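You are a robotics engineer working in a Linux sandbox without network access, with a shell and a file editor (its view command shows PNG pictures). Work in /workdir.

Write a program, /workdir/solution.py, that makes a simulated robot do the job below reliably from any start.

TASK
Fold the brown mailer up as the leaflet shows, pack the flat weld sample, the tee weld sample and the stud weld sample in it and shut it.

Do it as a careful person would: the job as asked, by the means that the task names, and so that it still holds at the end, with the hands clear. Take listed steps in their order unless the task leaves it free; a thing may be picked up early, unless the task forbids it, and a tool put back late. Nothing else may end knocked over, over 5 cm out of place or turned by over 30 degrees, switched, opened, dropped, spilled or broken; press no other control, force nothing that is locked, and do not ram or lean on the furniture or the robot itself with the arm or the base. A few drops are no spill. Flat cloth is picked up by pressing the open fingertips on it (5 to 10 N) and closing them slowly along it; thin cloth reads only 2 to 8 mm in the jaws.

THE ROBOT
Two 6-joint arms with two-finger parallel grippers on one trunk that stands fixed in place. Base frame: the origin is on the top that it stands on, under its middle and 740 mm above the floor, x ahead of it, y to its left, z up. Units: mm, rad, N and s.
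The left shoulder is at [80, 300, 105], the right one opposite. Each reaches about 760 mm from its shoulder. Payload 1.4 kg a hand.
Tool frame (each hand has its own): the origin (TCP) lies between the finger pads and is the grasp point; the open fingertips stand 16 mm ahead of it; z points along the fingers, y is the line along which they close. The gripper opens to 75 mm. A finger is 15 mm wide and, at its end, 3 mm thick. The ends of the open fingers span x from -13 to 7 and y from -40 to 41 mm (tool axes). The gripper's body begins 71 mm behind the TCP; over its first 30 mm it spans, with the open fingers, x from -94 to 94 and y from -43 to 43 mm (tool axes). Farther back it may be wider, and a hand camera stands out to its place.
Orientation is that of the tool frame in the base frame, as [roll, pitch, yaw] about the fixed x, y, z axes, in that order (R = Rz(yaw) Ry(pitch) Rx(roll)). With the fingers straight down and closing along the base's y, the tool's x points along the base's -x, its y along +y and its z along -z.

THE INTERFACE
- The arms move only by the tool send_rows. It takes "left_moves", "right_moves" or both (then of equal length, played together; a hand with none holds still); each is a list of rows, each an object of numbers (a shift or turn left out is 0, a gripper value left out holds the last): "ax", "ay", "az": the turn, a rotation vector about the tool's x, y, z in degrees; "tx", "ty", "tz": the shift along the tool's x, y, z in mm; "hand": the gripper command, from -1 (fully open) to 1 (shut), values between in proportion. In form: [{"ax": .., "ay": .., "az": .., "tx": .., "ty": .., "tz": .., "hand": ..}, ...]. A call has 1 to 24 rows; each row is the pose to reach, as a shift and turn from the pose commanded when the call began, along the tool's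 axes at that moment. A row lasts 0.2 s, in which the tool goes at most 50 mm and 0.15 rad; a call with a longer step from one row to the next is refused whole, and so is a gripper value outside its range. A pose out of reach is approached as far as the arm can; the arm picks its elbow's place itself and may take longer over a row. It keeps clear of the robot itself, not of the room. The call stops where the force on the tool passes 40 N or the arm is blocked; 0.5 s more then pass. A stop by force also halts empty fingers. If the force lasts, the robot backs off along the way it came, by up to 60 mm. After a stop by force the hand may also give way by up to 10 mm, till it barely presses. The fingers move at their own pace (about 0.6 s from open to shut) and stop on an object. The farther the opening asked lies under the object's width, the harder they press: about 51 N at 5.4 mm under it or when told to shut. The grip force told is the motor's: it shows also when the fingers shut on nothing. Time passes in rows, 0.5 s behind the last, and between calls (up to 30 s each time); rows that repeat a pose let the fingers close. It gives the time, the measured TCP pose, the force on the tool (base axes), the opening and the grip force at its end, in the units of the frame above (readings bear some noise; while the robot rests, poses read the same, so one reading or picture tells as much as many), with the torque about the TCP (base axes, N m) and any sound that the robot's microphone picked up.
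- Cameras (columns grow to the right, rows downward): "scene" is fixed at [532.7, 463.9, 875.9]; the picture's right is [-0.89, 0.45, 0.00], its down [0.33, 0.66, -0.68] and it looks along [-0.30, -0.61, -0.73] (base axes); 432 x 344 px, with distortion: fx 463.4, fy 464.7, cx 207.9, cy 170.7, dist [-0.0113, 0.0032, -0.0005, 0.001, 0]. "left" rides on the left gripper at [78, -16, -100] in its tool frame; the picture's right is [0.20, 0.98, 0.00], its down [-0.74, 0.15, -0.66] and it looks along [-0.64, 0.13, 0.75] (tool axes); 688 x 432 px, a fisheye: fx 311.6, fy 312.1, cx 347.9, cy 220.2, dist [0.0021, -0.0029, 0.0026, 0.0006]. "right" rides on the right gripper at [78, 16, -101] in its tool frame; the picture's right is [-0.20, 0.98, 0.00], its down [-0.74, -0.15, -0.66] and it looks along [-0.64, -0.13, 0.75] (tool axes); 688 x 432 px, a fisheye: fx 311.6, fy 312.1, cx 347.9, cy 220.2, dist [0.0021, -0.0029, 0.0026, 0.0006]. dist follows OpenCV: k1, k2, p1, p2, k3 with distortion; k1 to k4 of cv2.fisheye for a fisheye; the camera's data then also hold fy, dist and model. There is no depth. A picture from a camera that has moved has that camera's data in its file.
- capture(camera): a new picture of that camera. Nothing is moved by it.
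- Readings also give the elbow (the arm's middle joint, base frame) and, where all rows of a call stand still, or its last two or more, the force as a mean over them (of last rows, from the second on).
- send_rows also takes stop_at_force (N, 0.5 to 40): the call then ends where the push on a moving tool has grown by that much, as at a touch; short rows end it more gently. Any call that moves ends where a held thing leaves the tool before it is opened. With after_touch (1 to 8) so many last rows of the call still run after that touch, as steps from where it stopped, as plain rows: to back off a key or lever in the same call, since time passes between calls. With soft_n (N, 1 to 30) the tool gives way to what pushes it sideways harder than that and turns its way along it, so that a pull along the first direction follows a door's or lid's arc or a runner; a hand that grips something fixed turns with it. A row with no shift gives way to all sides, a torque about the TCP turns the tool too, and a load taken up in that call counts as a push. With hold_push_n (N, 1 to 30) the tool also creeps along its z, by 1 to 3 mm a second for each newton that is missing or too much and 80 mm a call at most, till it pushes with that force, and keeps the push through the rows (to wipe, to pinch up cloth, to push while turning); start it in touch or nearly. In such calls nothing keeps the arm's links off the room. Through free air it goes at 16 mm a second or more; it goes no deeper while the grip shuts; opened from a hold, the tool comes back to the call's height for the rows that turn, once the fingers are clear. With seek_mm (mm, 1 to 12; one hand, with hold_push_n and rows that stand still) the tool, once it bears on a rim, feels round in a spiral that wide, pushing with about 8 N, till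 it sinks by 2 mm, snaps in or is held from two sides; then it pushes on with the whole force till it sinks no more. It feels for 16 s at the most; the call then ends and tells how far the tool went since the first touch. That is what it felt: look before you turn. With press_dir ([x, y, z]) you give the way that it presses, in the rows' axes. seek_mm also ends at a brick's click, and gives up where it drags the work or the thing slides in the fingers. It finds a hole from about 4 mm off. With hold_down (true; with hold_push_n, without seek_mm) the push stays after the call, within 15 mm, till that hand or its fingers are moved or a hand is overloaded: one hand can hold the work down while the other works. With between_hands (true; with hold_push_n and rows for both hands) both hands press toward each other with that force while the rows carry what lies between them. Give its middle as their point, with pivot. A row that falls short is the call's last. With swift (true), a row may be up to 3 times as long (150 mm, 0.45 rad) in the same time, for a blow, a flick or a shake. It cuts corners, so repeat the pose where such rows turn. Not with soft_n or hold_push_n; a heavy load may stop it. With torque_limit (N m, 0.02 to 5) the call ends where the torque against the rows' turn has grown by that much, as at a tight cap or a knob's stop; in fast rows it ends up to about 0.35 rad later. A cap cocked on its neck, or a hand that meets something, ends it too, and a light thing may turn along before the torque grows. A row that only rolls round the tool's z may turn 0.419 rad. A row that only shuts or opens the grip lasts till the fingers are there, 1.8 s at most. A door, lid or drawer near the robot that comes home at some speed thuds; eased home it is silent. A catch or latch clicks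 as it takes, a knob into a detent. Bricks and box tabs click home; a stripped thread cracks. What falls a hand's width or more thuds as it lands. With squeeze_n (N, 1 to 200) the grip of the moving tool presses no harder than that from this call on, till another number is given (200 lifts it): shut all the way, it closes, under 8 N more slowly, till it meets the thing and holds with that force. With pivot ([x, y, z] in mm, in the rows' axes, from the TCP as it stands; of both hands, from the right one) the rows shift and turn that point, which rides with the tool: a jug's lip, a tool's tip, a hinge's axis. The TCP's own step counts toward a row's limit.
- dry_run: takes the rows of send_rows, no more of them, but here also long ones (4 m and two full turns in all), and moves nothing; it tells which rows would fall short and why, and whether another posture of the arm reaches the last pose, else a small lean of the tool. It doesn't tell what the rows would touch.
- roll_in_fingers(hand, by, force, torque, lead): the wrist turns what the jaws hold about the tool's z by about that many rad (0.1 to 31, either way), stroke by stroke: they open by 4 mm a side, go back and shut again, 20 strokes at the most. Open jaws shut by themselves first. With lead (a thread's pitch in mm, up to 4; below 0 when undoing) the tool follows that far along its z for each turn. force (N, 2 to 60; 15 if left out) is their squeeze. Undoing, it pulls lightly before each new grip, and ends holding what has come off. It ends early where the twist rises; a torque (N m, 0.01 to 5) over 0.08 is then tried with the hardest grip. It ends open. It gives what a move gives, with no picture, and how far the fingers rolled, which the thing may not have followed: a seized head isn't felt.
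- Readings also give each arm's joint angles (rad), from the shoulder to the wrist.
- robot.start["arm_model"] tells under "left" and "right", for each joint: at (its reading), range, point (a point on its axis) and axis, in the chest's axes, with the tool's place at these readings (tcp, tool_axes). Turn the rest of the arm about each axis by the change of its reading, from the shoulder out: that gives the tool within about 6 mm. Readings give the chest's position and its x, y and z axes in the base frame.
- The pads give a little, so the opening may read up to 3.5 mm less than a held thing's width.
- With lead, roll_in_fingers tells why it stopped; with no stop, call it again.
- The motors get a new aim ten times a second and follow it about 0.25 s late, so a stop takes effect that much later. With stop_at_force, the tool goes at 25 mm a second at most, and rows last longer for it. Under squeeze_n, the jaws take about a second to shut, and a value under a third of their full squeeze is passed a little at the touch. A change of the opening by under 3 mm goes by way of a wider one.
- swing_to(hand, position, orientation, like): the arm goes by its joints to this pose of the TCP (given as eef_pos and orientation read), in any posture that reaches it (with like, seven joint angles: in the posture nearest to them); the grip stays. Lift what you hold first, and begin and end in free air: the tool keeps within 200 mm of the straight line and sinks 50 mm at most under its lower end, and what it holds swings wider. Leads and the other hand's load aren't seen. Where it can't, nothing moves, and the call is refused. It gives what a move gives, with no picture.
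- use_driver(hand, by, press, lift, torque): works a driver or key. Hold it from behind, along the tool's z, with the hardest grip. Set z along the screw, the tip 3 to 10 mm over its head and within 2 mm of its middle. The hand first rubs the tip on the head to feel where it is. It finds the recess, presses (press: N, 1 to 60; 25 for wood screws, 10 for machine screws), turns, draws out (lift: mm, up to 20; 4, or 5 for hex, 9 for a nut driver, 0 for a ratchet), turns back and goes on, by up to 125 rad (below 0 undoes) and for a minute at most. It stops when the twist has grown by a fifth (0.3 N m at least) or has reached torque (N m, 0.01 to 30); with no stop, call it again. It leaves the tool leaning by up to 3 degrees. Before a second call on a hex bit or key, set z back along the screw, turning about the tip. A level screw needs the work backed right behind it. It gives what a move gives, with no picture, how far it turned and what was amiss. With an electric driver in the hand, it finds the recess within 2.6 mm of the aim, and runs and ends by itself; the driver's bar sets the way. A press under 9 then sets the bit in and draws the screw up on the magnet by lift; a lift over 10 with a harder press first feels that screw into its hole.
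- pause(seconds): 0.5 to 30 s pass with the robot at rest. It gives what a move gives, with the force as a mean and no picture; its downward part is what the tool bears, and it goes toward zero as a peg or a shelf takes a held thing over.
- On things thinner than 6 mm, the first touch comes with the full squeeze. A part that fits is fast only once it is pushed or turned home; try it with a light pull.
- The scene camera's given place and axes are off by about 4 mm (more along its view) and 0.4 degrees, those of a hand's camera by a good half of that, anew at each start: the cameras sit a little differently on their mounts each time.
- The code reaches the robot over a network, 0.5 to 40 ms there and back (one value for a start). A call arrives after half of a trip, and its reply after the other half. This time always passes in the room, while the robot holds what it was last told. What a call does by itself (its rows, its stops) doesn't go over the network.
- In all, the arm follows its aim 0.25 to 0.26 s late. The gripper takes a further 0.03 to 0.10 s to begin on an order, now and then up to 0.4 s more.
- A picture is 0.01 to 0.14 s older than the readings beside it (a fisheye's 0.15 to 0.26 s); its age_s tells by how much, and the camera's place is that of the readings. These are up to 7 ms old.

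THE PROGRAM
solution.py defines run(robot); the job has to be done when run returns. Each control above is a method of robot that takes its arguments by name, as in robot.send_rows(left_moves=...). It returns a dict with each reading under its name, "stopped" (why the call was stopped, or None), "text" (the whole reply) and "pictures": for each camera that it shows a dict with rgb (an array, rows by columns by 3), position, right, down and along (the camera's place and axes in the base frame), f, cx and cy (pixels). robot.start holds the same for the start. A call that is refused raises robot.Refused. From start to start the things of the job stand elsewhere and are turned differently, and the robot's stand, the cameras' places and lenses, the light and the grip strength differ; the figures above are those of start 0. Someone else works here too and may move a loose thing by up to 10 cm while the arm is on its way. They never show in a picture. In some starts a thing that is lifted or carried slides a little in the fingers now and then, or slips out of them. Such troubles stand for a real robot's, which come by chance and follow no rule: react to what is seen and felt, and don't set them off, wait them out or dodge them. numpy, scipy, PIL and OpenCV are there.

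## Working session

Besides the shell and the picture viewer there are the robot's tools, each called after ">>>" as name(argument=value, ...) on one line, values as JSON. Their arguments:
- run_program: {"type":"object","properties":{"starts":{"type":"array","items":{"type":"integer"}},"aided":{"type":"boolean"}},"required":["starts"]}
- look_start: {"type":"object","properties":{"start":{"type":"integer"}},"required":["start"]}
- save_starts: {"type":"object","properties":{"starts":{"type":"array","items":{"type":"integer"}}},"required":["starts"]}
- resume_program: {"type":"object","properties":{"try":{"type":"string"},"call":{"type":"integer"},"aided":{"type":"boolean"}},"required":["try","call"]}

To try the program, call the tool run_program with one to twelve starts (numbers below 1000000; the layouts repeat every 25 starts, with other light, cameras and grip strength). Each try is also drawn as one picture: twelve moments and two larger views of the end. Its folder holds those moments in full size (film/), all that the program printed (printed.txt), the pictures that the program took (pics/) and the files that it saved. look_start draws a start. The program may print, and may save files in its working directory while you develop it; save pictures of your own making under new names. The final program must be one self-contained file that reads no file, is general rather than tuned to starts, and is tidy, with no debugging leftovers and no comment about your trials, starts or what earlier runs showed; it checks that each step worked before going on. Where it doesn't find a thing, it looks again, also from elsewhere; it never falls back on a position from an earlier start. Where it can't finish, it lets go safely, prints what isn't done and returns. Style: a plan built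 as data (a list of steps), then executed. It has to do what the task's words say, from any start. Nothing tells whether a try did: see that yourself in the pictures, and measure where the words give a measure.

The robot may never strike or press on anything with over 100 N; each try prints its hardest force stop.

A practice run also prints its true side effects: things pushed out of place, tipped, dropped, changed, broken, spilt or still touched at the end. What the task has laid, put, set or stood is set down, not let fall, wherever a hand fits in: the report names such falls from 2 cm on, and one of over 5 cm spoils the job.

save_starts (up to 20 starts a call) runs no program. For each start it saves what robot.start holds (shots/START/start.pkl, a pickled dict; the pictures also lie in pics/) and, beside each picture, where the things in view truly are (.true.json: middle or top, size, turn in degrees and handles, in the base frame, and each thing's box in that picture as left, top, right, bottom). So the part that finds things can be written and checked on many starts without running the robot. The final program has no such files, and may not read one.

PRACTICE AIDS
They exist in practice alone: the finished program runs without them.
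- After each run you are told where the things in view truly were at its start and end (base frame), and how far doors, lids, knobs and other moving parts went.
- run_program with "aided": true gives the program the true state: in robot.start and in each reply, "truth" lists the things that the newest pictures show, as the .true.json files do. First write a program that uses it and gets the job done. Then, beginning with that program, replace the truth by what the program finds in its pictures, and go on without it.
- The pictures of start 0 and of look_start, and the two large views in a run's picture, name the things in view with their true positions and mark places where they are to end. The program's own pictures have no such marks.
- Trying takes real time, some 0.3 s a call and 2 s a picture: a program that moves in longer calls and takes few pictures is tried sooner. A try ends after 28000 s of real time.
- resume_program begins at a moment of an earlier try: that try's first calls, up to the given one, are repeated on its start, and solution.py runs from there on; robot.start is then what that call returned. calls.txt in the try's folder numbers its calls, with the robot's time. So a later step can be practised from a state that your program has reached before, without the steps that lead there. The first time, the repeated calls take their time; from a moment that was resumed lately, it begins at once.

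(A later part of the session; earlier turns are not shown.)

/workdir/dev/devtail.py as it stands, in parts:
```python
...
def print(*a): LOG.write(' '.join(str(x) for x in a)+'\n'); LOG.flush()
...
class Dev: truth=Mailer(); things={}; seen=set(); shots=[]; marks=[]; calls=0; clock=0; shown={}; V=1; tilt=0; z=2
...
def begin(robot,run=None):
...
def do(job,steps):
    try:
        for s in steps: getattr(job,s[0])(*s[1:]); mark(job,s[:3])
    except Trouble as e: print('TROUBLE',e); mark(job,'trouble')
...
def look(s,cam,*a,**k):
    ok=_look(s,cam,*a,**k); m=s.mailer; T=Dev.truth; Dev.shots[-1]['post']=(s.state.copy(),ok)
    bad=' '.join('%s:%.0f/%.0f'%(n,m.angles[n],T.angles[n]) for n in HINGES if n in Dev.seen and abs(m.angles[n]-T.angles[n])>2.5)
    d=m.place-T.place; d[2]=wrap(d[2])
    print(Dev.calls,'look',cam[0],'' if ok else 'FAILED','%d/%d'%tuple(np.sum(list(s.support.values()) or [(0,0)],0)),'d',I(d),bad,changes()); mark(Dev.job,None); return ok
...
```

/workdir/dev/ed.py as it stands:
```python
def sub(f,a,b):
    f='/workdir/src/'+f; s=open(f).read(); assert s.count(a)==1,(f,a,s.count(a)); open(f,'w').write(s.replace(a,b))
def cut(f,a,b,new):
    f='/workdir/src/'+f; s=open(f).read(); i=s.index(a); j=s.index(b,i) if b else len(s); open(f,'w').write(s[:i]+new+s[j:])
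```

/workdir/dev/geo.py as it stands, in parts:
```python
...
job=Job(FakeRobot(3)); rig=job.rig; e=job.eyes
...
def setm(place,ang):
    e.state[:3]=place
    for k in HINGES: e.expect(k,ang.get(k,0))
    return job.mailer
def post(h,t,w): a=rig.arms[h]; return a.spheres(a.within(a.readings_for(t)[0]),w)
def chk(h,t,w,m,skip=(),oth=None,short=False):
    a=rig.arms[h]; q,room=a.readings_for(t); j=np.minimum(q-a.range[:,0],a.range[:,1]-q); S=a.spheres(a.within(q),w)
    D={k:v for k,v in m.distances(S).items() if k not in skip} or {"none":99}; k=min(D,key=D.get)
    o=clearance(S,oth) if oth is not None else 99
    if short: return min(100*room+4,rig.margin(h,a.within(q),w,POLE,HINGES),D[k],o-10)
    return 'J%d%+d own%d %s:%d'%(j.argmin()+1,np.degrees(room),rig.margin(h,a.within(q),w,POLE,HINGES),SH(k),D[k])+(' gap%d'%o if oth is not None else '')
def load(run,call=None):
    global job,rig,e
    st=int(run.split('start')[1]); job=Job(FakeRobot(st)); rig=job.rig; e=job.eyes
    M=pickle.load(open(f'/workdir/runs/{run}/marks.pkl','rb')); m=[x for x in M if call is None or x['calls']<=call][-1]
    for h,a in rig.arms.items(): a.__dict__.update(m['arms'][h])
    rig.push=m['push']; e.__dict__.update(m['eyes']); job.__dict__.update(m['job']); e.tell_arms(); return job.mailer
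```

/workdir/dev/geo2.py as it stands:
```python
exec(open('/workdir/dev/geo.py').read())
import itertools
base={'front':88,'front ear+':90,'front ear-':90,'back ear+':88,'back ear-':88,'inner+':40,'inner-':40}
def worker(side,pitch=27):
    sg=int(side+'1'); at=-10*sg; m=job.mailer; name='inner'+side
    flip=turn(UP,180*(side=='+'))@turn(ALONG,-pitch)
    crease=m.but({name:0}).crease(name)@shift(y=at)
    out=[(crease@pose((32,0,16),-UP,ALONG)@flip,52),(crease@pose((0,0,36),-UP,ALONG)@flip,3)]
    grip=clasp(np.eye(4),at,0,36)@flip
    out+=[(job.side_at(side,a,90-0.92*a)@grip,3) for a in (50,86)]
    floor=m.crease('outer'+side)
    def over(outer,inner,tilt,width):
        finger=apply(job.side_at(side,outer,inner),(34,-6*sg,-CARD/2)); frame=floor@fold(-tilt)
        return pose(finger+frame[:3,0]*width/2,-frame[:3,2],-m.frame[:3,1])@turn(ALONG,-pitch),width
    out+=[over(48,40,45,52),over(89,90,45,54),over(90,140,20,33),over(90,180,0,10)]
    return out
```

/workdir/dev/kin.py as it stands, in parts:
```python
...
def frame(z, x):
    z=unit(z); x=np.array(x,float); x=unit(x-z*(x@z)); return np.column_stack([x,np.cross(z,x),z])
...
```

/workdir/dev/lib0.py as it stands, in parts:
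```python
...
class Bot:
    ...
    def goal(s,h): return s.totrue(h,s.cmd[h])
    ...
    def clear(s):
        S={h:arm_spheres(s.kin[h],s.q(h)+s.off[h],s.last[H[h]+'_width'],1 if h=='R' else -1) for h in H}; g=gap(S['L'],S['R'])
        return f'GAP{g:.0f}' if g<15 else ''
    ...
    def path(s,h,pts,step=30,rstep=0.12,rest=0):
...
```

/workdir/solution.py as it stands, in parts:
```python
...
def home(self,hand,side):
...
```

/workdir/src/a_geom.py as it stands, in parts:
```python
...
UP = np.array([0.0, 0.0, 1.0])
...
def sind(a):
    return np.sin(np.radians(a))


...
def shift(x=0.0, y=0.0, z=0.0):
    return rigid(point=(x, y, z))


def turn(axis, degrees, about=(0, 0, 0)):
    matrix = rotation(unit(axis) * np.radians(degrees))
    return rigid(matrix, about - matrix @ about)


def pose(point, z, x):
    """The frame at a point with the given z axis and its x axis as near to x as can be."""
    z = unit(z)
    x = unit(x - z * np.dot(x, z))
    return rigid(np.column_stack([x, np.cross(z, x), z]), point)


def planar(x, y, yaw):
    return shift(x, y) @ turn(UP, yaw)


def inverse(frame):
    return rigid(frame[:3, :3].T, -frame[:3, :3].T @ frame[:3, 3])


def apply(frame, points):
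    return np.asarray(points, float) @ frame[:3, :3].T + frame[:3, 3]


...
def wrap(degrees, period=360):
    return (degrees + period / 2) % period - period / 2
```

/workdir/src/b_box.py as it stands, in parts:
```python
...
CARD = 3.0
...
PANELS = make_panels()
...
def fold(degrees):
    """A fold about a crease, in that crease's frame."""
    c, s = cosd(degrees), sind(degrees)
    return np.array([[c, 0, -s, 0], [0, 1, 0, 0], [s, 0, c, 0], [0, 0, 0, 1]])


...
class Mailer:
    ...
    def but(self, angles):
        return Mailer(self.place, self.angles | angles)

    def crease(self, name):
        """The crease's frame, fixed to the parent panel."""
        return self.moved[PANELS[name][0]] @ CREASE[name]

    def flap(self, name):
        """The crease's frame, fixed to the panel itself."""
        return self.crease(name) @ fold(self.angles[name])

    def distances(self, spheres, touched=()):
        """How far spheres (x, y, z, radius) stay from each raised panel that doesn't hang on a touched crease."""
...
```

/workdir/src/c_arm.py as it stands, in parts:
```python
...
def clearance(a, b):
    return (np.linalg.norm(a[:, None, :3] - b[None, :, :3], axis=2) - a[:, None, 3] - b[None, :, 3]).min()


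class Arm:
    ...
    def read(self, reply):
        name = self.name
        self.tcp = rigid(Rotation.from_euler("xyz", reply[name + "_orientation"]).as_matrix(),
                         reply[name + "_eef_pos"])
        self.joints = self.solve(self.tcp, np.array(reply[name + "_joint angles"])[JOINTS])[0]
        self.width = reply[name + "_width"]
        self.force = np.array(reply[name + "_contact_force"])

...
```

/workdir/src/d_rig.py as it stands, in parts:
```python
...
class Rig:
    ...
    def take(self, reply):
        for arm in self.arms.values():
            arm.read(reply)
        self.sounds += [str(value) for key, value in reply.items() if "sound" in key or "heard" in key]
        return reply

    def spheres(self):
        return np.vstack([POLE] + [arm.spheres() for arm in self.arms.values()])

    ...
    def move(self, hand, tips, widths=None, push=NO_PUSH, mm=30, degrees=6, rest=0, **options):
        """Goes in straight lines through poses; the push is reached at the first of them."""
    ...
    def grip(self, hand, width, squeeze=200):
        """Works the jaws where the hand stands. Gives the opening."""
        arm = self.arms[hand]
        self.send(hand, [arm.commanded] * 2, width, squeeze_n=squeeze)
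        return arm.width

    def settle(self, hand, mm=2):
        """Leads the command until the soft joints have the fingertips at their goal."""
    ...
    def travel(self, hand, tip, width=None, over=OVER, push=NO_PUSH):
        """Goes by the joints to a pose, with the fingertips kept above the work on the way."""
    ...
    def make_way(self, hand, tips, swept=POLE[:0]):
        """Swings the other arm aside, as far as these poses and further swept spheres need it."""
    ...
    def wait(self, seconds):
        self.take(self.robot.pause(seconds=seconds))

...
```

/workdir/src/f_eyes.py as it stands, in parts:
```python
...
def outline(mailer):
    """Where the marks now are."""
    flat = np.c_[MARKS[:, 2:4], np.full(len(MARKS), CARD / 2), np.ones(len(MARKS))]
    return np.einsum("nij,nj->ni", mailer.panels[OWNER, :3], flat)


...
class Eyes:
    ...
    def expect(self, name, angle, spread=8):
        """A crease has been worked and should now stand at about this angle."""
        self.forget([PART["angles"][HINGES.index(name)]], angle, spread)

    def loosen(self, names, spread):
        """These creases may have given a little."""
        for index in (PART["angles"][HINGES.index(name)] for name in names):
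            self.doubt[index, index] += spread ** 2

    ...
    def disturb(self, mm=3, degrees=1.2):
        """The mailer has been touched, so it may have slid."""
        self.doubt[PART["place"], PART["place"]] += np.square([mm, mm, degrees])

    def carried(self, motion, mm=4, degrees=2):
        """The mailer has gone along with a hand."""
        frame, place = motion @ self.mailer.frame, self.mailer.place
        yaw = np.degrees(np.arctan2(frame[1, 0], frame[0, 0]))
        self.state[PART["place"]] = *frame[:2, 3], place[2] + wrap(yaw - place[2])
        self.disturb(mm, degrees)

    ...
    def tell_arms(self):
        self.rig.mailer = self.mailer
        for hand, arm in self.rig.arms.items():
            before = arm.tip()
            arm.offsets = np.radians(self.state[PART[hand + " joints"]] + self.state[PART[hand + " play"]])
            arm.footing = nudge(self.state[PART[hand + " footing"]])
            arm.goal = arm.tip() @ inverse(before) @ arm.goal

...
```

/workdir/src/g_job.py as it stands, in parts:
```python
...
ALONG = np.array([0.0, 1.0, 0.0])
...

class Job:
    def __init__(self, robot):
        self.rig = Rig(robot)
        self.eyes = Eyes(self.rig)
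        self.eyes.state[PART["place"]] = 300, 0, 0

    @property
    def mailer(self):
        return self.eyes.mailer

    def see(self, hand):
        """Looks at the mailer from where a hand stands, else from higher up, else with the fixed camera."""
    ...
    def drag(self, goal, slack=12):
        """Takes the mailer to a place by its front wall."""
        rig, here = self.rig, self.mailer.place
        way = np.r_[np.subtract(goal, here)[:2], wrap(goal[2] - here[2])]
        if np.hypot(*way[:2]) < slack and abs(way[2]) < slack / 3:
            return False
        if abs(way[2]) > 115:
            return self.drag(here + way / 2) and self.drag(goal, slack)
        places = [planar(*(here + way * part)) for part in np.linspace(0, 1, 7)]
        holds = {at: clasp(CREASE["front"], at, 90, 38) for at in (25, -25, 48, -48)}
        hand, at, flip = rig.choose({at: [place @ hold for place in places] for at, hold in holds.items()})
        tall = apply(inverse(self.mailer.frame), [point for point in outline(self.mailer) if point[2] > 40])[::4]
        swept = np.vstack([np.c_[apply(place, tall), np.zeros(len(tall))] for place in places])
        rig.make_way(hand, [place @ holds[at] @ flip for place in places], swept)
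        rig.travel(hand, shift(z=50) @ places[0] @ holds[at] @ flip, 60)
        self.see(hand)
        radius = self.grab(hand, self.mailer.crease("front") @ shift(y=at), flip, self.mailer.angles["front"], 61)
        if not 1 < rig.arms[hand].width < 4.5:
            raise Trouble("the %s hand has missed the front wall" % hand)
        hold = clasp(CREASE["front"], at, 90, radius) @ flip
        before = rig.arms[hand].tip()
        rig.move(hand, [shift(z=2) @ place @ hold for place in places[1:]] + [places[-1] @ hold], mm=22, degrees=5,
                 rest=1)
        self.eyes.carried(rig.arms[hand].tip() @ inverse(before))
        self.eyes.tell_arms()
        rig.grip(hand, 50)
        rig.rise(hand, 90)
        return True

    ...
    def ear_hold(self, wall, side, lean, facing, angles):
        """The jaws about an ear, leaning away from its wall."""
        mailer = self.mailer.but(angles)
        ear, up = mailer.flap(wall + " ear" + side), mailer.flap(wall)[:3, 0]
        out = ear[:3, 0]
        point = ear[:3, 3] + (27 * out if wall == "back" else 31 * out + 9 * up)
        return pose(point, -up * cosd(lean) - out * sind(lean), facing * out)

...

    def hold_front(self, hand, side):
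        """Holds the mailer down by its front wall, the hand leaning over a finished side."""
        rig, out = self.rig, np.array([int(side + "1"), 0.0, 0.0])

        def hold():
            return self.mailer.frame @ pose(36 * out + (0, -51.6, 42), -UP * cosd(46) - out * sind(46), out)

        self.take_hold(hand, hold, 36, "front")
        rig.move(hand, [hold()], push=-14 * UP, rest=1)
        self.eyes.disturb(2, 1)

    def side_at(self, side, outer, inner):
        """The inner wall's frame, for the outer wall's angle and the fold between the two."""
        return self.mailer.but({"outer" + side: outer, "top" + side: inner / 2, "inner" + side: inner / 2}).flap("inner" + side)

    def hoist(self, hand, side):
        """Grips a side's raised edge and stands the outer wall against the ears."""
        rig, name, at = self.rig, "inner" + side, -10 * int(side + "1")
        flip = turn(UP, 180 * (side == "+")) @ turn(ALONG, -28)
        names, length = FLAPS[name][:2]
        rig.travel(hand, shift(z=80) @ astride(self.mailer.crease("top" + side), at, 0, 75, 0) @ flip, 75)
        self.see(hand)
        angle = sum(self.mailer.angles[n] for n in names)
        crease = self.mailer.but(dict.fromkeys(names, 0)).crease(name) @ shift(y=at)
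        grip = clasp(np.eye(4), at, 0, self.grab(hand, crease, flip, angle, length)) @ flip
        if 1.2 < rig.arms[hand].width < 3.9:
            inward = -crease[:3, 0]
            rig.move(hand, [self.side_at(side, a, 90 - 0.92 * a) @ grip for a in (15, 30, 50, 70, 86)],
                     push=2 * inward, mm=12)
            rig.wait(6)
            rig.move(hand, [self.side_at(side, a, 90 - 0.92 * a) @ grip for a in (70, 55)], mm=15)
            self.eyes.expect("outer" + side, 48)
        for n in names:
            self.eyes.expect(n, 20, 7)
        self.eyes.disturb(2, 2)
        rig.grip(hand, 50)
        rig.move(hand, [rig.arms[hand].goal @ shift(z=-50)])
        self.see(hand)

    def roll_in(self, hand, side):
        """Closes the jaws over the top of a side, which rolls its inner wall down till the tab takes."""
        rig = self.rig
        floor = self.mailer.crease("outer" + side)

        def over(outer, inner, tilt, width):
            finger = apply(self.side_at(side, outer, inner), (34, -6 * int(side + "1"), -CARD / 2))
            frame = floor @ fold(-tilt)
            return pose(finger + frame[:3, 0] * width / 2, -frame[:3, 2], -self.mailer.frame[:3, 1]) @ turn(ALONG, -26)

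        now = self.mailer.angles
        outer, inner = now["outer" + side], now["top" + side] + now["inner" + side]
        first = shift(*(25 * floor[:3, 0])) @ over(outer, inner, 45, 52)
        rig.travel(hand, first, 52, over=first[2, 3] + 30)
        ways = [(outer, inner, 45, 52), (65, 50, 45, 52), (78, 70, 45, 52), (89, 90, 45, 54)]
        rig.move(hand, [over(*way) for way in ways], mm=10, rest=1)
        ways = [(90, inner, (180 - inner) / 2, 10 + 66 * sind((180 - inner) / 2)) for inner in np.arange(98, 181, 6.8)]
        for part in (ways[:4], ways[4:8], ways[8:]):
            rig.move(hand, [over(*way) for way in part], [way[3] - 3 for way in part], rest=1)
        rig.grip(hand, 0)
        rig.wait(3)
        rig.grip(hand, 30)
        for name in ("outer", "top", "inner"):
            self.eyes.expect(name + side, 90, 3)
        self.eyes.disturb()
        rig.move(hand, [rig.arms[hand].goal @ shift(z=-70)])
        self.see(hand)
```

```bash
cd /workdir; python3 - <<'E'
exec(open('dev/ed.py').read())
sub('g_job.py','''class Job:
''','''def on_ridge(mailer, side, outer, top, inner, tilt):
    """The closed fingertips flat on the crease above a side's inner wall, the hand tilted outward."""
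    sign = int(side + "1")
    wall = mailer.but({"outer" + side: outer, "top" + side: top, "inner" + side: inner}).flap("inner" + side)
    out, _, up = (mailer.crease("outer" + side) @ fold(-tilt) @ turn((1, 0, 0), 5 * sign))[:3, :3].T
    return pose(apply(wall, (6.5, -8 * sign, -CARD / 2)) + 5.5 * out, -up, -out)


def over_side(mailer, side, outer, bend, width):
    """The jaws spanning a side's two walls, which are bent against each other, the hand leaning clear of the lid."""
    wall = mailer.but({"outer" + side: outer, "top" + side: bend / 2, "inner" + side: bend / 2}).flap("inner" + side)
    out, _, up = (mailer.crease("outer" + side) @ fold(max(bend, 90) / 2 - 90))[:3, :3].T
    finger = apply(wall, (34, -6 * int(side + "1"), -CARD / 2))
    return pose(finger + out * width / 2, -up, -mailer.frame[:3, 1]) @ turn(ALONG, -33)


class Job:
''')
E
cat dev/ol.py | head -30; cat > /tmp/t.py <<'E'
exec(open('/workdir/dev/geo2.py').read())
m=load('038_start15',396); m=setm((268,-20,232),base|{'back':90,'back ear+':76,'inner-':36})
H=post('right',job.ear_hold('back','+',45,1,{'back':90,'back ear+':76}),3)
for nm,t,w in [('r50',on_ridge(m,'-',50,2,35,38),0),('r90',on_ridge(m,'-',90,2,35,38),0),('rend',on_ridge(m,'-',90,80,0,10),0)]+[(b,over_side(m,'-',o,b,w),w) for o,b,w in((52,92,56),(90,92,56),(90,120,42),(90,150,27),(90,180,10))]+[('low',shift(z=-8)@over_side(m,'-',90,180,10),10),('open',shift(z=-8)@over_side(m,'-',90,180,10),26)]:
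    S=post('left',t,w); D=m.distances(S); print(nm,chk('left',t,w,m,('inner-',),H),{k:round(v) for k,v in D.items() if v<25})
print()
for yaw in(260,275,290,305):
 for x,y in((268,20),(268,-20),(268,60),(240,20),(240,-20)):
  m=setm((x,y,yaw),base|{'back':90,'outer-':90,'top-':85,'inner-':95}); hold=shift(z=-6)@over_side(m,'-',90,180,10); H=post('left',hold,9)
  W=worker('+')[:4]+[(on_ridge(m,'+',50,2,35,38),0),(on_ridge(m,'+',90,80,0,10),0)]+[(over_side(m,'+',o,b,w),w) for o,b,w in((52,92,56),(90,92,56),(90,180,10))]
  print((x,y,yaw),chk('left',hold,9,m,list(PANELS)),[round(chk('right',t,w,m,list(PANELS),None,True)) for t,w in W],[round(clearance(post('right',t,w),H)) for t,w in W])
E
python3 /tmp/t.py
```

```text
# offline helpers
import glob,pickle,json,time,sys
exec(''.join(open(f).read() for f in sorted(glob.glob('/workdir/src/[a-y]_*.py'))))
np.set_printoptions(suppress=True,precision=1,linewidth=200)
class FakeRobot:
    def __init__(s,start): s.start=pickle.load(open(f'/workdir/shots/{start%25}/start.pkl','rb'))
def truth0(start):
    T={}
    for f in glob.glob(f'/workdir/shots/{start}/pics/*.true.json'):
        t=json.load(open(f)); t=t if isinstance(t,list) else t['things']
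        T.update({x['name']:x for x in t})
    return T
def draw(eyes,view,name):
    im=np.ascontiguousarray(view.rgb[...,::-1].astype(np.uint8)); e=eyes.edges(view,name)
    if len(e.at):
        o,s=eyes.matches(view,e,1.5*e.noise+.6)
        for a,f,c in zip(e.at,s.max(1)>0,e.cut): cv2.circle(im,tuple(int(v) for v in np.round(a*8)),7,((0,255,0) if c else (255,200,0)) if f else (0,0,255),-1,cv2.LINE_AA,3)
    return im
def grid(ims,c,s=1):
    ims=[cv2.resize(i,None,fx=s,fy=s,interpolation=cv2.INTER_AREA) for i in ims]; H=max(i.shape[0] for i in ims); W=max(i.shape[1] for i in ims); out=np.zeros((H*-(-len(ims)//c),W*c,3),np.uint8)
    for k,i in enumerate(ims): out[k//c*H:k//c*H+i.shape[0],k%c*W:k%c*W+i.shape[1]]=i
    cv2.imwrite('/tmp/m.png',out)
def loadrun(run):
    d=glob.glob(f'/workdir/runs/{run}*')[0]; S=pickle.load(open(d+'/shots.pkl','rb'))
    F=sorted([f for f in glob.glob(d+'/pics/*.png') if '/000_' not in f],key=lambda f:int(f.split('/')[-1].split('_')[0]))[-len(S):]
    for s,f in zip(S,F): s['pic']['rgb']=cv2.imread(f)[...,::-1].copy()
    return int(d.split('start')[-1]),S
def setarms(rig,s):
    for h,a in rig.arms.items(): a.joints=s['q'][h]; a.width=s['w'][h]; a.tcp=a.chain(a.joints)[0]
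r50 J4+24 own65 fe-:48 gap159 {}
r90 J4+28 own65 fe-:19 gap120 {'wing-': 23, 'front ear-': 20}
rend J4+28 own64 fe-:13 gap62 {'lid': 24, 'wing-': 18, 'back ear-': 22, 'front ear-': 14}
92 J5+28 own65 fe-:27 gap135 {}
92 J5+28 own64 fe-:1 gap92 {'back ear-': 4, 'front ear-': 1}
120 J3+28 own64 fe-:0 gap82 {'lid': 24, 'wing-': 22, 'back ear-': 3, 'front ear-': 0}
150 J3+28 own64 fe-:0 gap80 {'front': 20, 'lid': 20, 'tuck': 21, 'wing-': 21, 'back ear-': 3, 'front ear-': 1}
180 J3+28 own64 fe-:0 gap63 {'front': 15, 'lid': 20, 'tuck': 22, 'wing-': 20, 'back ear-': 2, 'front ear-': 1}
low J3+28 own64 fe-:0 gap62 {'front': 10, 'lid': 20, 'tuck': 23, 'wing-': 20, 'back ear-': 2, 'front ear-': 1}
open J3+28 own64 be-:8 gap62 {'front': 10, 'lid': 20, 'tuck': 23, 'wing-': 20, 'back ear-': 9, 'front ear-': 9}

(268, 20, 260) J3+28 own64 none:99 [49, 54, 48, 35, -9, -784, 25, 31, 54] [86, 50, 19, -7, 136, 39, 134, 91, -13]
(268, -20, 260) J3+28 own64 none:99 [28, 54, 50, 39, 20, -35, 22, 24, 54] [89, 51, 20, -5, 132, 27, 135, 91, -22]
(268, 60, 260) J3+28 own64 none:99 [54, 54, 45, 30, -34, -1521, 32, 41, 54] [91, 56, 24, -6, 152, 52, 134, 91, -2]
(240, 20, 260) J3+28 own64 none:99 [29, 54, 42, 31, -17, -1326, 23, 28, 44] [75, 40, 12, -10, 129, 33, 134, 91, -16]
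(240, -20, 260) J3+28 own64 none:99 [4, 39, 43, 33, -4, -494, 8, 21, 54] [76, 39, 12, -8, 126, 22, 132, 91, -27]
(268, 20, 275) J3+28 own64 none:99 [54, 54, 54, 53, 39, -8, 35, 36, 54] [99, 63, 40, 14, 117, -4, 118, 82, -27]
(268, -20, 275) J3+28 own64 none:99 [29, 51, 53, 54, 54, 5, 34, 31, 54] [111, 73, 51, 12, 114, 3, 114, 77, -20]
(268, 60, 275) J3+28 own64 none:99 [54, 53, 54, 48, 17, -19, 39, 44, 54] [92, 56, 33, 11, 121, 2, 125, 89, -30]
(240, 20, 275) J3+28 own64 none:99 [49, 54, 54, 48, 36, -16, 29, 30, 54] [91, 55, 37, 12, 114, -10, 111, 74, -34]
(240, -20, 275) J3+28 own49 none:99 [14, 40, 54, 51, 51, -2, 28, 25, 54] [105, 67, 48, 10, 112, -2, 108, 71, -25]
(268, 20, 290) J6+28 own64 none:99 [54, 54, 54, 54, 54, 27, 53, 52, 54] [125, 93, 48, 5, 113, 14, 102, 63, 9]
(268, -20, 290) J6+28 own61 none:99 [52, 54, 54, 54, 54, 39, 54, 49, 54] [123, 96, 48, 5, 114, 18, 101, 62, 17]
(268, 60, 290) J3+28 own64 none:99 [53, 54, 54, 54, 54, 16, 54, 54, 54] [117, 85, 49, 5, 112, 9, 103, 65, 1]
(240, 20, 290) J6+28 own41 none:99 [54, 53, 54, 54, 54, 20, 48, 43, 54] [125, 94, 48, 6, 116, 22, 100, 60, 11]
(240, -20, 290) J6+25 own33 none:99 [29, 39, 53, 54, 54, 34, 37, 40, 54] [126, 98, 49, 8, 118, 26, 101, 61, 19]
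(268, 20, 305) J6+12 own61 none:99 [53, 54, 53, 53, 47, 53, 54, 54, 54] [126, 102, 56, 18, 128, 41, 104, 63, 32]
(268, -20, 305) J6+9 own64 none:99 [53, 54, 53, 53, 39, 54, 54, 54, 54] [125, 104, 59, 21, 132, 45, 106, 65, 34]
(268, 60, 305) J6+16 own64 none:99 [54, 54, 54, 54, 54, 47, 54, 54, 53] [125, 100, 53, 14, 125, 36, 102, 61, 29]
(240, 20, 305) J6+5 own34 none:99 [53, 54, 54, 54, 52, 51, 54, 54, 54] [129, 106, 62, 26, 136, 50, 109, 67, 38]
(240, -20, 305) J6+3 own43 none:99 [54, 54, 54, 54, 44, 54, 54, 54, 54] [131, 107, 64, 28, 138, 53, 111, 69, 40]
```

```bash
cd /workdir; cat > /tmp/t.py <<'E'
exec(open('/workdir/dev/geo2.py').read())
m=load('038_start15',396)
for lean,dz,dy in((0,-6,0),(12,8,0),(22,16,0)):
 print('lean',lean)
 for yaw in(295,305,315):
  for x,y in((268,-20),(268,-60),(250,20)):
   m=setm((x,y,yaw),base|{'back':90,'outer-':90,'top-':85,'inner-':95}); hold=shift(z=dz)@over_side(m,'-',90,180,10)@turn(ALONG,-lean); H=post('left',hold,9)
   W=worker('+')[:4]+[(on_ridge(m,'+',50,2,35,38),0),(on_ridge(m,'+',90,80,0,10),0)]+[(over_side(m,'+',o,b,w),w) for o,b,w in((52,92,56),(90,92,56),(90,180,10))]
   print((x,y,yaw),chk('left',hold,9,m,[p for p in PANELS if p[-1]=='-' and p!='wing-']),min(round(chk('right',t,w,m,list(PANELS),None,True)) for t,w in W),[round(clearance(post('right',t,w),H)) for t,w in W][3:])
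S=post('right',*W[3]); d=np.linalg.norm(S[:,None,:3]-H[None,:,:3],axis=2)-S[:,None,3]-H[None,:,3]; print(np.unravel_index(d.argmin(),d.shape),len(S))
E
python3 /tmp/t.py
```

```text
lean 0
(268, -20, 295) J6+24 own61 front:9 49 [8, 119, 27, 101, 61, 25]
(268, -60, 295) J6+21 own64 front:9 45 [10, 121, 30, 101, 61, 26]
(250, 20, 295) J6+23 own45 front:9 33 [9, 120, 28, 101, 60, 24]
(268, -20, 305) J6+9 own64 front:9 39 [21, 132, 45, 106, 65, 34]
(268, -60, 305) J6+7 own64 front:9 32 [24, 131, 48, 108, 67, 37]
(250, 20, 305) J6+8 own44 front:9 51 [23, 133, 47, 107, 66, 36]
(268, -20, 315) J6-3 own64 front:8 23 [36, 136, 60, 117, 75, 49]
(268, -60, 315) J6-4 own64 front:8 17 [37, 104, 61, 117, 77, 51]
(250, 20, 315) J6-4 own43 front:8 33 [36, 149, 61, 118, 76, 51]
lean 12
(268, -20, 295) J6+13 own51 front:8 49 [22, 146, 54, 114, 76, 44]
(268, -60, 295) J6+11 own59 front:8 45 [23, 134, 54, 115, 77, 46]
(250, 20, 295) J6+10 own35 front:8 33 [23, 149, 54, 116, 77, 47]
(268, -20, 305) J6-1 own57 front:8 39 [30, 142, 54, 122, 82, 57]
(268, -60, 305) J6-2 own59 front:8 32 [31, 110, 53, 112, 82, 51]
(250, 20, 305) J6-3 own28 front:7 51 [32, 166, 53, 123, 82, 62]
(268, -20, 315) J6-13 own50 front:6 23 [42, 116, 52, 125, 87, 45]
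(268, -60, 315) J6-14 own59 front:4 17 [41, 83, 51, 88, 86, 40]
(250, 20, 315) J6-15 own17 front:6 33 [45, 150, 52, 131, 88, 50]
lean 22
(268, -20, 295) J6+2 own42 front:7 49 [31, 151, 57, 117, 74, 59]
(268, -60, 295) J6+0 own43 front:7 45 [32, 115, 57, 114, 75, 59]
(250, 20, 295) J6-1 own25 front:6 33 [35, 174, 57, 119, 75, 59]
(268, -20, 305) J6-12 own32 front:6 39 [48, 128, 56, 126, 82, 53]
(268, -60, 305) J6-13 own41 front:2 32 [46, 88, 55, 87, 80, 49]
(250, 20, 305) J6-15 own11 front:5 51 [52, 164, 56, 129, 84, 60]
(268, -20, 315) J6-138 own42 front:-3 23 [52, 98, 55, 98, 83, 44]
(268, -60, 315) J6-187 own41 front:-9 17 [46, 54, 50, 55, 52, 34]
(250, 20, 315) J6-284 own10 front:3 33 [54, 140, 52, 131, 86, 48]
(np.int64(4), np.int64(40)) 54
```

```bash
cd /workdir; python3 - <<'E'
exec(open('dev/ed.py').read())
cut('g_job.py','    def hold_front(','    def side_at(','')
cut('g_job.py','    def roll_in(',None,'''    def press_ridge(self, hand, side):
        """Pushes a side upright with the closed fingertips and bears down on it, which folds its narrow top."""
        rig, mailer = self.rig, self.mailer
        out = mailer.crease("outer" + side)[:3, 0]
        outer, top, inner = (mailer.angles[name + side] for name in ("outer", "top", "inner"))
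        rig.travel(hand, shift(*(22 * out)) @ on_ridge(mailer, side, outer, top, inner, 38), 0, over=135)
        rig.settle(hand)
        rig.move(hand, [on_ridge(mailer, side, a, top, inner, 38) for a in np.linspace(outer, 90, 5)], mm=10, rest=1)
        rig.settle(hand)
        for top, tilt, down, inward in ((2, 30, 6, 2), (7, 24, 12, 5), (25, 20, 16, 7), (45, 16, 16, 7),
                                        (65, 12, 14, 5), (85, 9, 14, 3)):
            tip = on_ridge(mailer, side, 90, top, 90 - tilt - top, tilt)
            rig.move(hand, [tip], push=-inward * out - down * UP, degrees=4, rest=1)
        rig.wait(8)
        rig.move(hand, [shift(z=10) @ tip, shift(*(30 * out + 60 * UP)) @ tip])
        self.eyes.expect("outer" + side, 52, 5)
        self.eyes.expect("top" + side, 46, 6)
        self.eyes.loosen(["inner" + side], 5)
        self.eyes.disturb(2, 1)
        self.see(hand)

    def roll_in(self, hand, side):
        """Closes the jaws over a side, which rolls its inner wall in, and strokes it down till its tab clicks home."""
        rig, mailer = self.rig, self.mailer
        out = mailer.crease("outer" + side)[:3, 0]
        outer, bend = mailer.angles["outer" + side], mailer.angles["top" + side] + mailer.angles["inner" + side]
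        rig.travel(hand, shift(*(12 * out + 15 * UP)) @ over_side(mailer, side, outer, bend, 56), 56, over=135)
        rig.move(hand, [over_side(mailer, side, *angles, 56) for angles in ((outer, bend), (70, bend), (89, 92))],
                 mm=10, rest=1)
        bends = np.linspace(98, 180, 13)
        widths = 10 + 66 * sind(90 - bends / 2)
        rig.sounds.clear()
        rig.move(hand, [over_side(mailer, side, 90, *pair) for pair in zip(bends, widths)], widths - 2, rest=1)
        shut = rig.arms[hand].goal
        for depth in (0, 4, 8):
            rig.grip(hand, 0)
            rig.grip(hand, 0, 5)
            rig.move(hand, [shift(z=-depth - 6) @ shut], push=-5 * UP, mm=2, rest=2)
            if "click" in rig.sounds:
                break
            rig.grip(hand, 14)
            rig.move(hand, [shift(z=-depth - 4) @ shut], rest=1)
        rig.grip(hand, 0)
        for name, angle in (("outer", 90), ("top", 82), ("inner", 98)):
            self.eyes.expect(name + side, angle, 2)
        self.eyes.disturb(3, 2)

    def shift_held(self, hand, goal):
        """Takes the mailer to a place by the side that a hand holds, and holds it down there."""
        rig, arm, here = self.rig, self.rig.arms[hand], self.mailer.place
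        self.eyes.look(hand)
        places = path(here, goal)
        hold = inverse(places[0]) @ arm.goal
        rig.make_way(hand, [place @ hold for place in places], self.swept(places))
        before = arm.tip()
        rig.move(hand, [shift(z=1.5) @ place @ hold for place in places], mm=22, degrees=5)
        rig.move(hand, [places[-1] @ hold], push=-14 * UP, rest=1)
        self.eyes.carried(arm.tip() @ inverse(before), 2, 1)
        self.eyes.tell_arms()

    def swept(self, places):
        """The points that the mailer's tall parts pass, as spheres."""
        tall = apply(inverse(self.mailer.frame), [point for point in outline(self.mailer) if point[2] > 40])[::4]
        return np.vstack([np.c_[apply(place, tall), np.zeros(len(tall))] for place in places])
''')
sub('g_job.py','''        tall = apply(inverse(self.mailer.frame), [point for point in outline(self.mailer) if point[2] > 40])[::4]
        swept = np.vstack([np.c_[apply(place, tall), np.zeros(len(tall))] for place in places])
        rig.make_way(hand, [place @ holds[at] @ flip for place in places], swept)''','''        rig.make_way(hand, [place @ holds[at] @ flip for place in places], self.swept(places))''')
sub('g_job.py','''        places = [planar(*(here + way * part)) for part in np.linspace(0, 1, 7)]
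''','''        places = path(here, goal)
''')
sub('g_job.py','''def on_ridge(''','''def path(here, goal):
    """Frames on the way from one place on the table to another."""
    way = np.r_[np.subtract(goal, here)[:2], wrap(goal[2] - here[2])]
    return [planar(*(here + way * part)) for part in np.linspace(0, 1, 7)]


def on_ridge(''')
sub('g_job.py','(15, 30, 50, 70, 86)]','(15, 30, 50, 65, 78)]')
sub('g_job.py','''            rig.move(hand, [self.side_at(side, a, 90 - 0.92 * a) @ grip for a in (70, 55)], mm=15)
            self.eyes.expect("outer" + side, 48)
        for n in names:
            self.eyes.expect(n, 20, 7)
''','''            rig.move(hand, [self.side_at(side, a, 90 - 0.92 * a) @ grip for a in (63, 48)], mm=15)
            self.eyes.expect("outer" + side, 43)
        self.eyes.expect(name, 36, 7)
''')
sub('g_job.py','''{"outer" + side: outer, "top" + side: inner / 2, "inner" + side: inner / 2}).flap("inner" + side)

    def hoist''','''{"outer" + side: outer, "top" + side: 0, "inner" + side: inner}).flap("inner" + side)

    def hoist''')
sub('d_rig.py','''        self.sounds += [str(value) for key, value in reply.items() if "sound" in key or "heard" in key]''','''        self.sounds += re.findall(r"\\w+", str(reply.get("heard", "")))''')
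E
cat > /tmp/e1.py <<'E'
def run(robot):
    job=begin(robot,'038_start15'); Dev.V=2
    job.eyes.expect('top-',1,1); job.eyes.expect('inner-',35,2)
    do(job,[('press_ridge','left','-'),('roll_in','left','-'),('unpin','right'),('shift_held','left',(268,-30,303)),('hoist','right','+'),('press_ridge','right','+'),('roll_in','right','+'),('unpin','left'),('shift_held','right',(268,0,270)),('unpin','right'),('see','right')])
E
dev/mk2 < /tmp/e1.py; dev/fake2 15 038_start15 396
```

```text
407 ('press_ridge', 'left', '-') t=735 pics=1 {'gap': 46, 'pole': 211, 'table': 59, 'short': 0}
428 ('roll_in', 'left', '-') t=762 pics=1 {'gap': 56, 'pole': 171, 'table': 35, 'short': 0}
432 ('unpin', 'right') t=766 pics=1 {'gap': 59, 'pole': 31, 'table': 44, 'short': 0}
436 ('shift_held', 'left', (268, -30, 303)) t=775 pics=2 {'gap': 32, 'pole': 41, 'table': 34, 'short': 0}
447 ('hoist', 'right', '+') t=794 pics=4 {'gap': 15, 'pole': 208, 'table': 45, 'short': 0}
458 ('press_ridge', 'right', '+') t=818 pics=5 {'gap': 22, 'pole': 211, 'table': 54, 'short': 0}
479 ('roll_in', 'right', '+') t=845 pics=5 {'gap': 27, 'pole': 185, 'table': 35, 'short': 0}
481 ('unpin', 'left') t=848 pics=5 {'gap': 22, 'pole': 67, 'table': 40, 'short': 0}
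485 ('shift_held', 'right', (268, 0, 270)) t=858 pics=6 {'gap': 23, 'pole': 62, 'table': 32, 'short': 0}
487 ('unpin', 'right') t=860 pics=6 {'gap': 268, 'pole': 88, 'table': 38, 'short': 0}
487 ('see', 'right') t=860 pics=7 {'gap': 999, 'pole': 999, 'table': 999, 'short': 0}
```

```bash
cd /workdir; sed -i 's/90 - 0.92 \* a/90 - 1.08 * a/' src/g_job.py; dev/mk2 < /tmp/e1.py; dev/fake2 15 038_start15 396 | grep hoist
```

```text
447 ('hoist', 'right', '+') t=794 pics=4 {'gap': 39, 'pole': 211, 'table': 45, 'short': 0}
```

>>> resume_program(try="038_start15", call=396, aided=true)

```text
start 15: the program ran to its end; ended at 896 s after 112 calls; force stops 1, the hardest at 40 N; side effects: post box right side is still touched; post box right inner is still touched; picture: runs/047_start15/film.png
truly, at the start (base frame, mm): brown mailer middle [292.0, 229.0, 2.0], turned 105.0 degrees; flat weld sample middle [313.0, 585.0, 9.0], turned 17.0 degrees; brown mailer inside top [288.0, 228.0, 3.0], turned 105.0 degrees; tee weld sample middle [203.0, 625.0, 9.0], turned -74.0 degrees; stud weld sample middle [-4.0, 506.0, 11.0], turned -16.0 degrees; brown mailer front wall middle [371.0, 251.0, 2.0], turned to 0.0 degrees (shut 90.0, open 0.0); brown mailer right front ear middle [342.0, 354.0, 2.0], turned to -0.0 degrees (shut 90.0, open 0.0); brown mailer right outer wall middle [261.0, 344.0, 2.0], turned to -0.0 degrees (shut 90.0, open 0.0); brown mailer left front ear middle [398.0, 147.0, 2.0], turned to -0.0 degrees (shut 90.0, open 0.0); brown mailer right wall top middle [252.0, 377.0, 2.0], turned to -0.0 degrees (shut 90.0, open 0.0); brown mailer right inner wall middle [243.0, 408.0, 2.0], turned to -0.0 degrees (shut 90.0, open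 0.0); brown mailer left outer wall middle [324.0, 114.0, 2.0], turned to -0.0 degrees (shut 90.0, open 0.0); brown mailer back wall middle [213.0, 207.0, 2.0], turned to -0.0 degrees (shut 90.0, open 0.0); brown mailer right back ear middle [186.0, 312.0, 2.0], turned to 0.0 degrees (shut 90.0, open 0.0); brown mailer left wall top middle [333.0, 82.0, 2.0], turned to -0.0 degrees (shut 90.0, open 0.0); brown mailer left back ear middle [243.0, 104.0, 2.0], turned to 0.0 degrees (shut 90.0, open 0.0)
truly, at the end (base frame, mm): brown mailer middle [267.0, 19.0, 179.0], turned -92.0 degrees; flat weld sample middle [313.0, 585.0, 9.0], turned 17.0 degrees; brown mailer inside top [271.0, 19.0, 180.0], turned -92.0 degrees; tee weld sample middle [203.0, 625.0, 9.0], turned -74.0 degrees; brown mailer right outer wall middle [267.0, -75.0, 184.0], turned to 89.7 degrees (shut 90.0, open 0.0); brown mailer right inner wall middle [267.0, -69.0, 188.0], turned to 103.1 degrees (shut 90.0, open 0.0); brown mailer right front ear middle [237.0, -71.0, 188.0], turned to 89.5 degrees (shut 90.0, open 0.0); brown mailer right wall top middle [270.0, -80.0, 214.0], turned to 77.2 degrees (shut 90.0, open 0.0); brown mailer right back ear middle [300.0, -72.0, 182.0], turned to 89.4 degrees (shut 90.0, open 0.0); brown mailer front wall middle [218.0, 11.0, 214.0], turned to 87.9 degrees (shut 90.0, open 0.0); brown mailer back wall middle [326.0, 10.0, 201.0], turned to 81.6 degrees (shut 90.0, open 0.0); brown mailer right lid wing middle [342.0, -108.0, 248.0], turned to 1.0 degrees (shut 90.0, open 0.0); brown mailer lid middle [346.0, -12.0, 276.0], turned to 0.6 degrees (shut 90.0, open 0.0); brown mailer left front ear middle [244.0, 92.0, 235.0], turned to 90.1 degrees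 (shut 90.0, open 0.0); brown mailer left back ear middle [307.0, 92.0, 229.0], turned to 87.5 degrees (shut 90.0, open 0.0); brown mailer left outer wall middle [274.0, 115.0, 232.0], turned to 52.3 degrees (shut 90.0, open 0.0)
truly, parts that move: brown mailer front wall turns from 90 (shut) to 0 (open) degrees: 0 at the start, 0 to 88.2 on the way, 87.9 at the end; brown mailer right front ear turns from 90 (shut) to 0 (open) degrees: -0 at the start, -0 to 109.9 on the way, 89.5 at the end; brown mailer right outer wall turns from 90 (shut) to 0 (open) degrees: -0 at the start, -1.8 to 91.1 on the way, 89.7 at the end; brown mailer left front ear turns from 90 (shut) to 0 (open) degrees: -0 at the start, -0 to 92.2 on the way, 90.1 at the end; brown mailer right wall top turns from 90 (shut) to 0 (open) degrees: -0 at the start, -2.3 to 81.2 on the way, 77.2 at the end; brown mailer right inner wall turns from 90 (shut) to 0 (open) degrees: -0 at the start, -0 to 112.3 on the way, 103.1 at the end; brown mailer left outer wall turns from 90 (shut) to 0 (open) degrees: -0 at the start, -0 to 90.5 on the way, 52.3 at the end; brown mailer back wall turns from 90 (shut) to 0 (open) degrees: -0 at the start, -0 to 89.3 on the way, 81.6 at the end
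```

```bash
cd /workdir; cut -c1-170 runs/047_start15/log.txt | grep -v arm_model | sed 's/  */ /g'
```

```text
397 l -161,-10,135 e -2,-1,-4 F 4,-5,-2 w0.0 
398 l -161,-10,55 e 1,-4,1 F 0,-1,2 w0.0 
399 l -161,-10,55 e -1,0,-2 F 4,-5,0 w0.0 
400 l -161,-10,55 e -1,1,-3 F -4,5,-1 w0.0 
401 l -161,-10,55 e -1,1,-1 F -5,5,-1 w0.0 
402 l -89,-10,72 e -1,0,0 F -5,5,0 w0.0 outer-=90 
403 l -88,-8,71 e 0,-1,0 F -6,5,4 w0.0 top-=7 inner-=46 
404 l -87,-8,71 e 1,-2,-2 F -8,0,9 w0.0 top-=14 inner-=51 
405 l -85,-8,71 e 1,-2,-2 F -7,3,12 w0.0 be-=92 top-=30 
406 l -83,-8,69 e 2,-2,-1 F -8,5,12 w0.0 top-=48 inner-=38 
407 l -81,-8,67 e 2,-3,-2 F -6,3,11 w0.0 top-=75 inner-=36 
408 l -81,-8,65 e 1,-2,-1 F -5,1,14 w0.0 top-=82 
410 l -112,-8,125 e 1,8,0 F 1,-6,-3 w0.0 outer-=52 top-=48 
412 look l 119/128 d -2,1,-1 top+:-2/1 inner+:41/38 outer-:48/52 inner-:39/36 
== 412 ('press_ridge', 'left', '-') t=739
413 l -111,-8,135 e 1,4,-1 F 1,-5,-3 w0.0 
414 l -136,-7,135 e 0,-3,-3 F -3,5,2 w56.4 
415 l -136,-7,74 e 0,-4,-1 F 2,-1,2 w56.4 be-=90 
416 l -70,-7,49 e -1,0,-3 F -4,4,1 w56.4 outer-=89 top-=56 inner-=44 
417 l -86,-5,29 e 5,1,3 F -5,-3,9 w17.5 M260,-15,-126 fe-=89 top-=90 inner-=74 
418 l -86,-5,29 e 5,1,3 F -4,-4,9 w17.5 
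419 l -86,-6,29 e 5,1,3 F -2,-7,9 w18.5 
420 l -86,-6,23 e 6,2,3 F 0,-4,10 w20.1 
422 l -86,-5,23 e 0,-8,-4 F 1,0,2 w14.2 top-=76 inner-=103 
422 l -86,-5,23 e 0,-8,-4 F 1,0,2 w14.2 
423 l -86,-5,25 e 2,-1,-2 F 1,5,0 w14.2 
424 l -86,-5,25 e 1,0,-1 F 1,5,0 w8.6 
425 l -86,-5,25 e 1,0,-1 F 1,4,0 w9.2 
 [('heard', 'click')]
426 l -86,-5,19 e 0,-1,1 F 0,-1,8 w9.6 top-=81 inner-=100 
427 l -86,-5,19 e 0,-1,1 F 1,-4,9 w8.6 
== 427 ('roll_in', 'left', '-') t=761
428 r 91,23,32 e -1,1,6 F -1,-1,-6 w2.0 M264,-20,-126 t2z5 
429 r 91,27,32 e -7,12,15 F -1,0,-3 w30.0 M263,-18,-127 
430 r 99,-11,71 e -13,9,12 F 4,2,-1 w30.0 
431 r 99,-11,90 e -8,8,12 F -1,0,-3 w30.0 
== 431 ('unpin', 'right') t=765
432 wait back=86
433 look l FAILED 74/122 d -3,5,-1 back:89/86 
 [('right hand out of reach, approached as far as the arm can', 'row 1 (row 1: joint 4, 6 at its end (1 is at the shoulder); short by 5.0 mm and 0.0 rad)')]
434 r 99,-11,130 e -8,8,-12 F -1,0,-3 w30.0 STOP row 1 (row 1: joint 4, 6 at its end (1 is at the shoulder); short by 5.0 mm and 0.0 rad)
436 r 205,238,140 e 3,-3,2 F 0,1,3 w30.0 back=82 
437 l -90,-6,20 e 4,1,1 F -5,4,0 w8.6 M269,-35,-58 
438 l -89,-5,19 e 4,-1,0 F 1,0,16 w8.6 
== 438 ('shift_held', 'left', (268, -30, 303)) t=779
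439 r 184,-18,90 e 2,-10,-2 F 1,5,2 w74.6 
440 r 184,-18,83 e 3,-8,0 F 0,-1,3 w74.6 
442 look r 237/336 d 0,3,-1 back:87/82 top+:-2/1 inner+:42/38 
443 r 186,-10,18 e 2,-8,0 F 0,0,3 w52.8 
444 r 186,-10,18 e 2,-8,0 F 0,0,4 w32.3 
445 r 154,-11,39 e 2,-3,1 F 1,1,6 w3.0 M270,-33,-57 top+=5 inner+=85 
446 r 154,-11,39 e 2,-4,1 F 1,2,6 w2.6 
447 r 104,-11,105 e 6,-3,-1 F 4,-1,-1 w3.0 be+=85 outer+=70 top+=-2 inner+=19 
448 wait outer+=72 inner+=16
449 r 134,-11,89 e 3,-3,1 F 0,1,2 w2.6 outer+=46 top+=0 inner+=39 
450 r 134,-11,89 e 3,-4,0 F 0,1,2 w49.8 outer+=38 
451 r 136,-35,133 e 5,2,-1 F 0,0,-2 w49.8 
453 look r 275/340 d 0,3,0 inner+:42/39 
== 453 ('hoist', 'right', '+') t=808
454 r 169,-7,135 e 4,-5,-2 F -5,-5,-1 w0.0 
455 r 169,-6,45 e 2,-8,2 F 0,0,2 w0.0 
456 r 169,-6,45 e 1,-1,-2 F -4,-5,1 w0.0 
457 r 169,-6,45 e 0,0,-1 F -2,-3,-1 w0.0 
458 r 88,-6,72 e 1,-1,-1 F 6,5,0 w0.0 be+=90 outer+=90 
459 r 86,-6,71 e 2,0,-2 F 7,0,5 w0.0 top+=8 inner+=46 
460 r 85,-6,71 e 1,-1,-3 F 8,2,10 w0.0 be+=93 fe+=99 top+=14 inner+=52 
461 r 83,-6,71 e 0,-2,-3 F 10,2,14 w0.0 be+=96 fe+=109 top+=30 
462 r 81,-6,69 e 0,-2,-2 F 8,2,11 w0.0 top+=52 inner+=41 
463 r 80,-6,67 e 0,-1,-3 F 8,3,11 w0.0 top+=76 
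464 r 79,-6,65 e 1,-1,-2 F 6,1,14 w0.0 top+=80 inner+=36 
466 r 109,-6,125 e -1,9,2 F -1,-2,-2 w0.0 top+=47 
468 look r FAILED 72/381 d 1,2,0 inner+:42/37 
469 r 110,-6,175 e 3,4,1 F -3,-4,-2 w0.0 
471 look r 118/154 d 0,-1,0 inner+:46/37 
== 471 ('press_ridge', 'right', '+') t=838
472 r 132,-6,135 e 3,-7,-3 F 4,4,1 w56.4 
473 r 132,-6,72 e 1,-10,0 F -1,0,2 w56.4 be+=90 fe+=91 outer+=52 
474 r 71,-6,49 e 3,-6,0 F 5,2,0 w56.4 outer+=78 top+=55 inner+=49 
475 r 85,-6,29 e -5,-2,4 F 3,-3,8 w15.5 outer+=90 top+=81 inner+=86 
476 r 85,-6,29 e -5,-2,4 F 3,-2,8 w15.5 
477 r 85,-6,29 e -3,-2,4 F -1,-7,6 w15.8 
478 r 85,-6,23 e -3,-1,2 F -2,2,9 w17.2 
480 r 85,-6,23 e -2,-10,-4 F 1,-4,2 w13.9 top+=72 inner+=103 
480 r 85,-6,23 e -2,-10,-4 F 1,-4,2 w13.9 
481 r 85,-7,25 e -2,1,1 F 0,-2,-3 w13.9 
482 r 85,-7,25 e 0,1,1 F 0,-2,0 w8.6 top+=68 inner+=112 
483 r 85,-7,25 e 0,1,1 F -1,-2,0 w8.6 
484 r 85,-7,19 e 0,0,4 F 0,-5,15 w8.6 
485 r 85,-7,19 e -2,1,5 F 0,0,0 w13.5 inner+=107 
486 r 85,-7,21 e -1,4,3 F -1,3,2 w13.9 
487 r 86,-7,21 e -1,5,3 F 1,-5,0 w8.6 M270,-31,-57 inner+=111 
488 r 86,-7,21 e -1,5,3 F 1,-4,1 w8.6 
489 r 86,-7,15 e -1,3,6 F 1,-6,19 w8.6 
490 r 86,-7,15 e -2,4,8 F 0,-1,1 w13.9 inner+=106 
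491 r 85,-7,17 e -1,6,4 F -2,1,1 w13.9 top+=70 
492 r 86,-7,17 e 0,6,4 F -1,5,4 w8.2 inner+=111 
== 492 ('roll_in', 'right', '+') t=874
493 l -82,-13,27 e -2,8,5 F 2,1,-8 w8.6 M273,-23,-56 t3z8 
494 l -50,-20,90 e -24,13,-1 F 5,8,-29 w11.2 M262,9,-55 t15z47 top+=72 inner+=108 top-=74 inner-=106 
== 494 ('unpin', 'left') t=876
495 wait t15z48
496 look r FAILED 74/251 d 7,-43,-2 back ear+:79/90 top+:82/73 inner+:98/108 top-:82/73 inner-:98/106 t15z48
 [('heard', 'click')]
497 l -48,-20,130 e -24,12,-24 F -5,12,-18 w13.2 M261,11,-54 t18z59 top+=80 inner+=101 top-=48 inner-=125 STOP stopped in row 2 (left hand): the force on the tool passed
499 l -224,218,140 e -19,-11,2 F -1,-3,0 w0.0 M263,18,-58 t15z50 top+=77 inner+=103 be-=88 outer-=52 top-=17 inner-=72 
499 l -224,218,140 e -19,-11,2 F -1,-3,0 w0.0 t15z50 
500 r 140,4,18 e -54,-4,39 F 4,-1,-3 w8.6 M258,55,-90 t18z65 
501 r 128,26,17 e -43,-24,25 F 2,-1,0 w8.6 M238,44,-91 t17z45 
== 501 ('shift_held', 'right', (268, 0, 270)) t=890
502 r 134,11,25 e -46,-9,33 F 0,-1,-4 w8.6 M253,49,-91 t17z64 
503 r 121,-1,90 e -35,2,35 F -1,0,-4 w8.6 M267,36,-92 t18z134 
== 503 ('unpin', 'right') t=892
504 wait M263,33,-92 t18z131
505 look r FAILED 100/464 d -56,-37,6 back ear+:79/89 top+:82/77 inner+:98/103 outer-:90/52 t18z131
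506 r 107,-4,140 e -21,6,33 F -1,0,-3 w8.6 M270,22,-92 t18z182 
507 wait M267,19,-92 t18z179
508 look r FAILED 84/388 d -60,-23,6 back ear+:79/89 top+:82/77 inner+:98/103 outer-:90/52 t18z179
TROUBLE the mailer isn't where it was
== 508 trouble t=896
```

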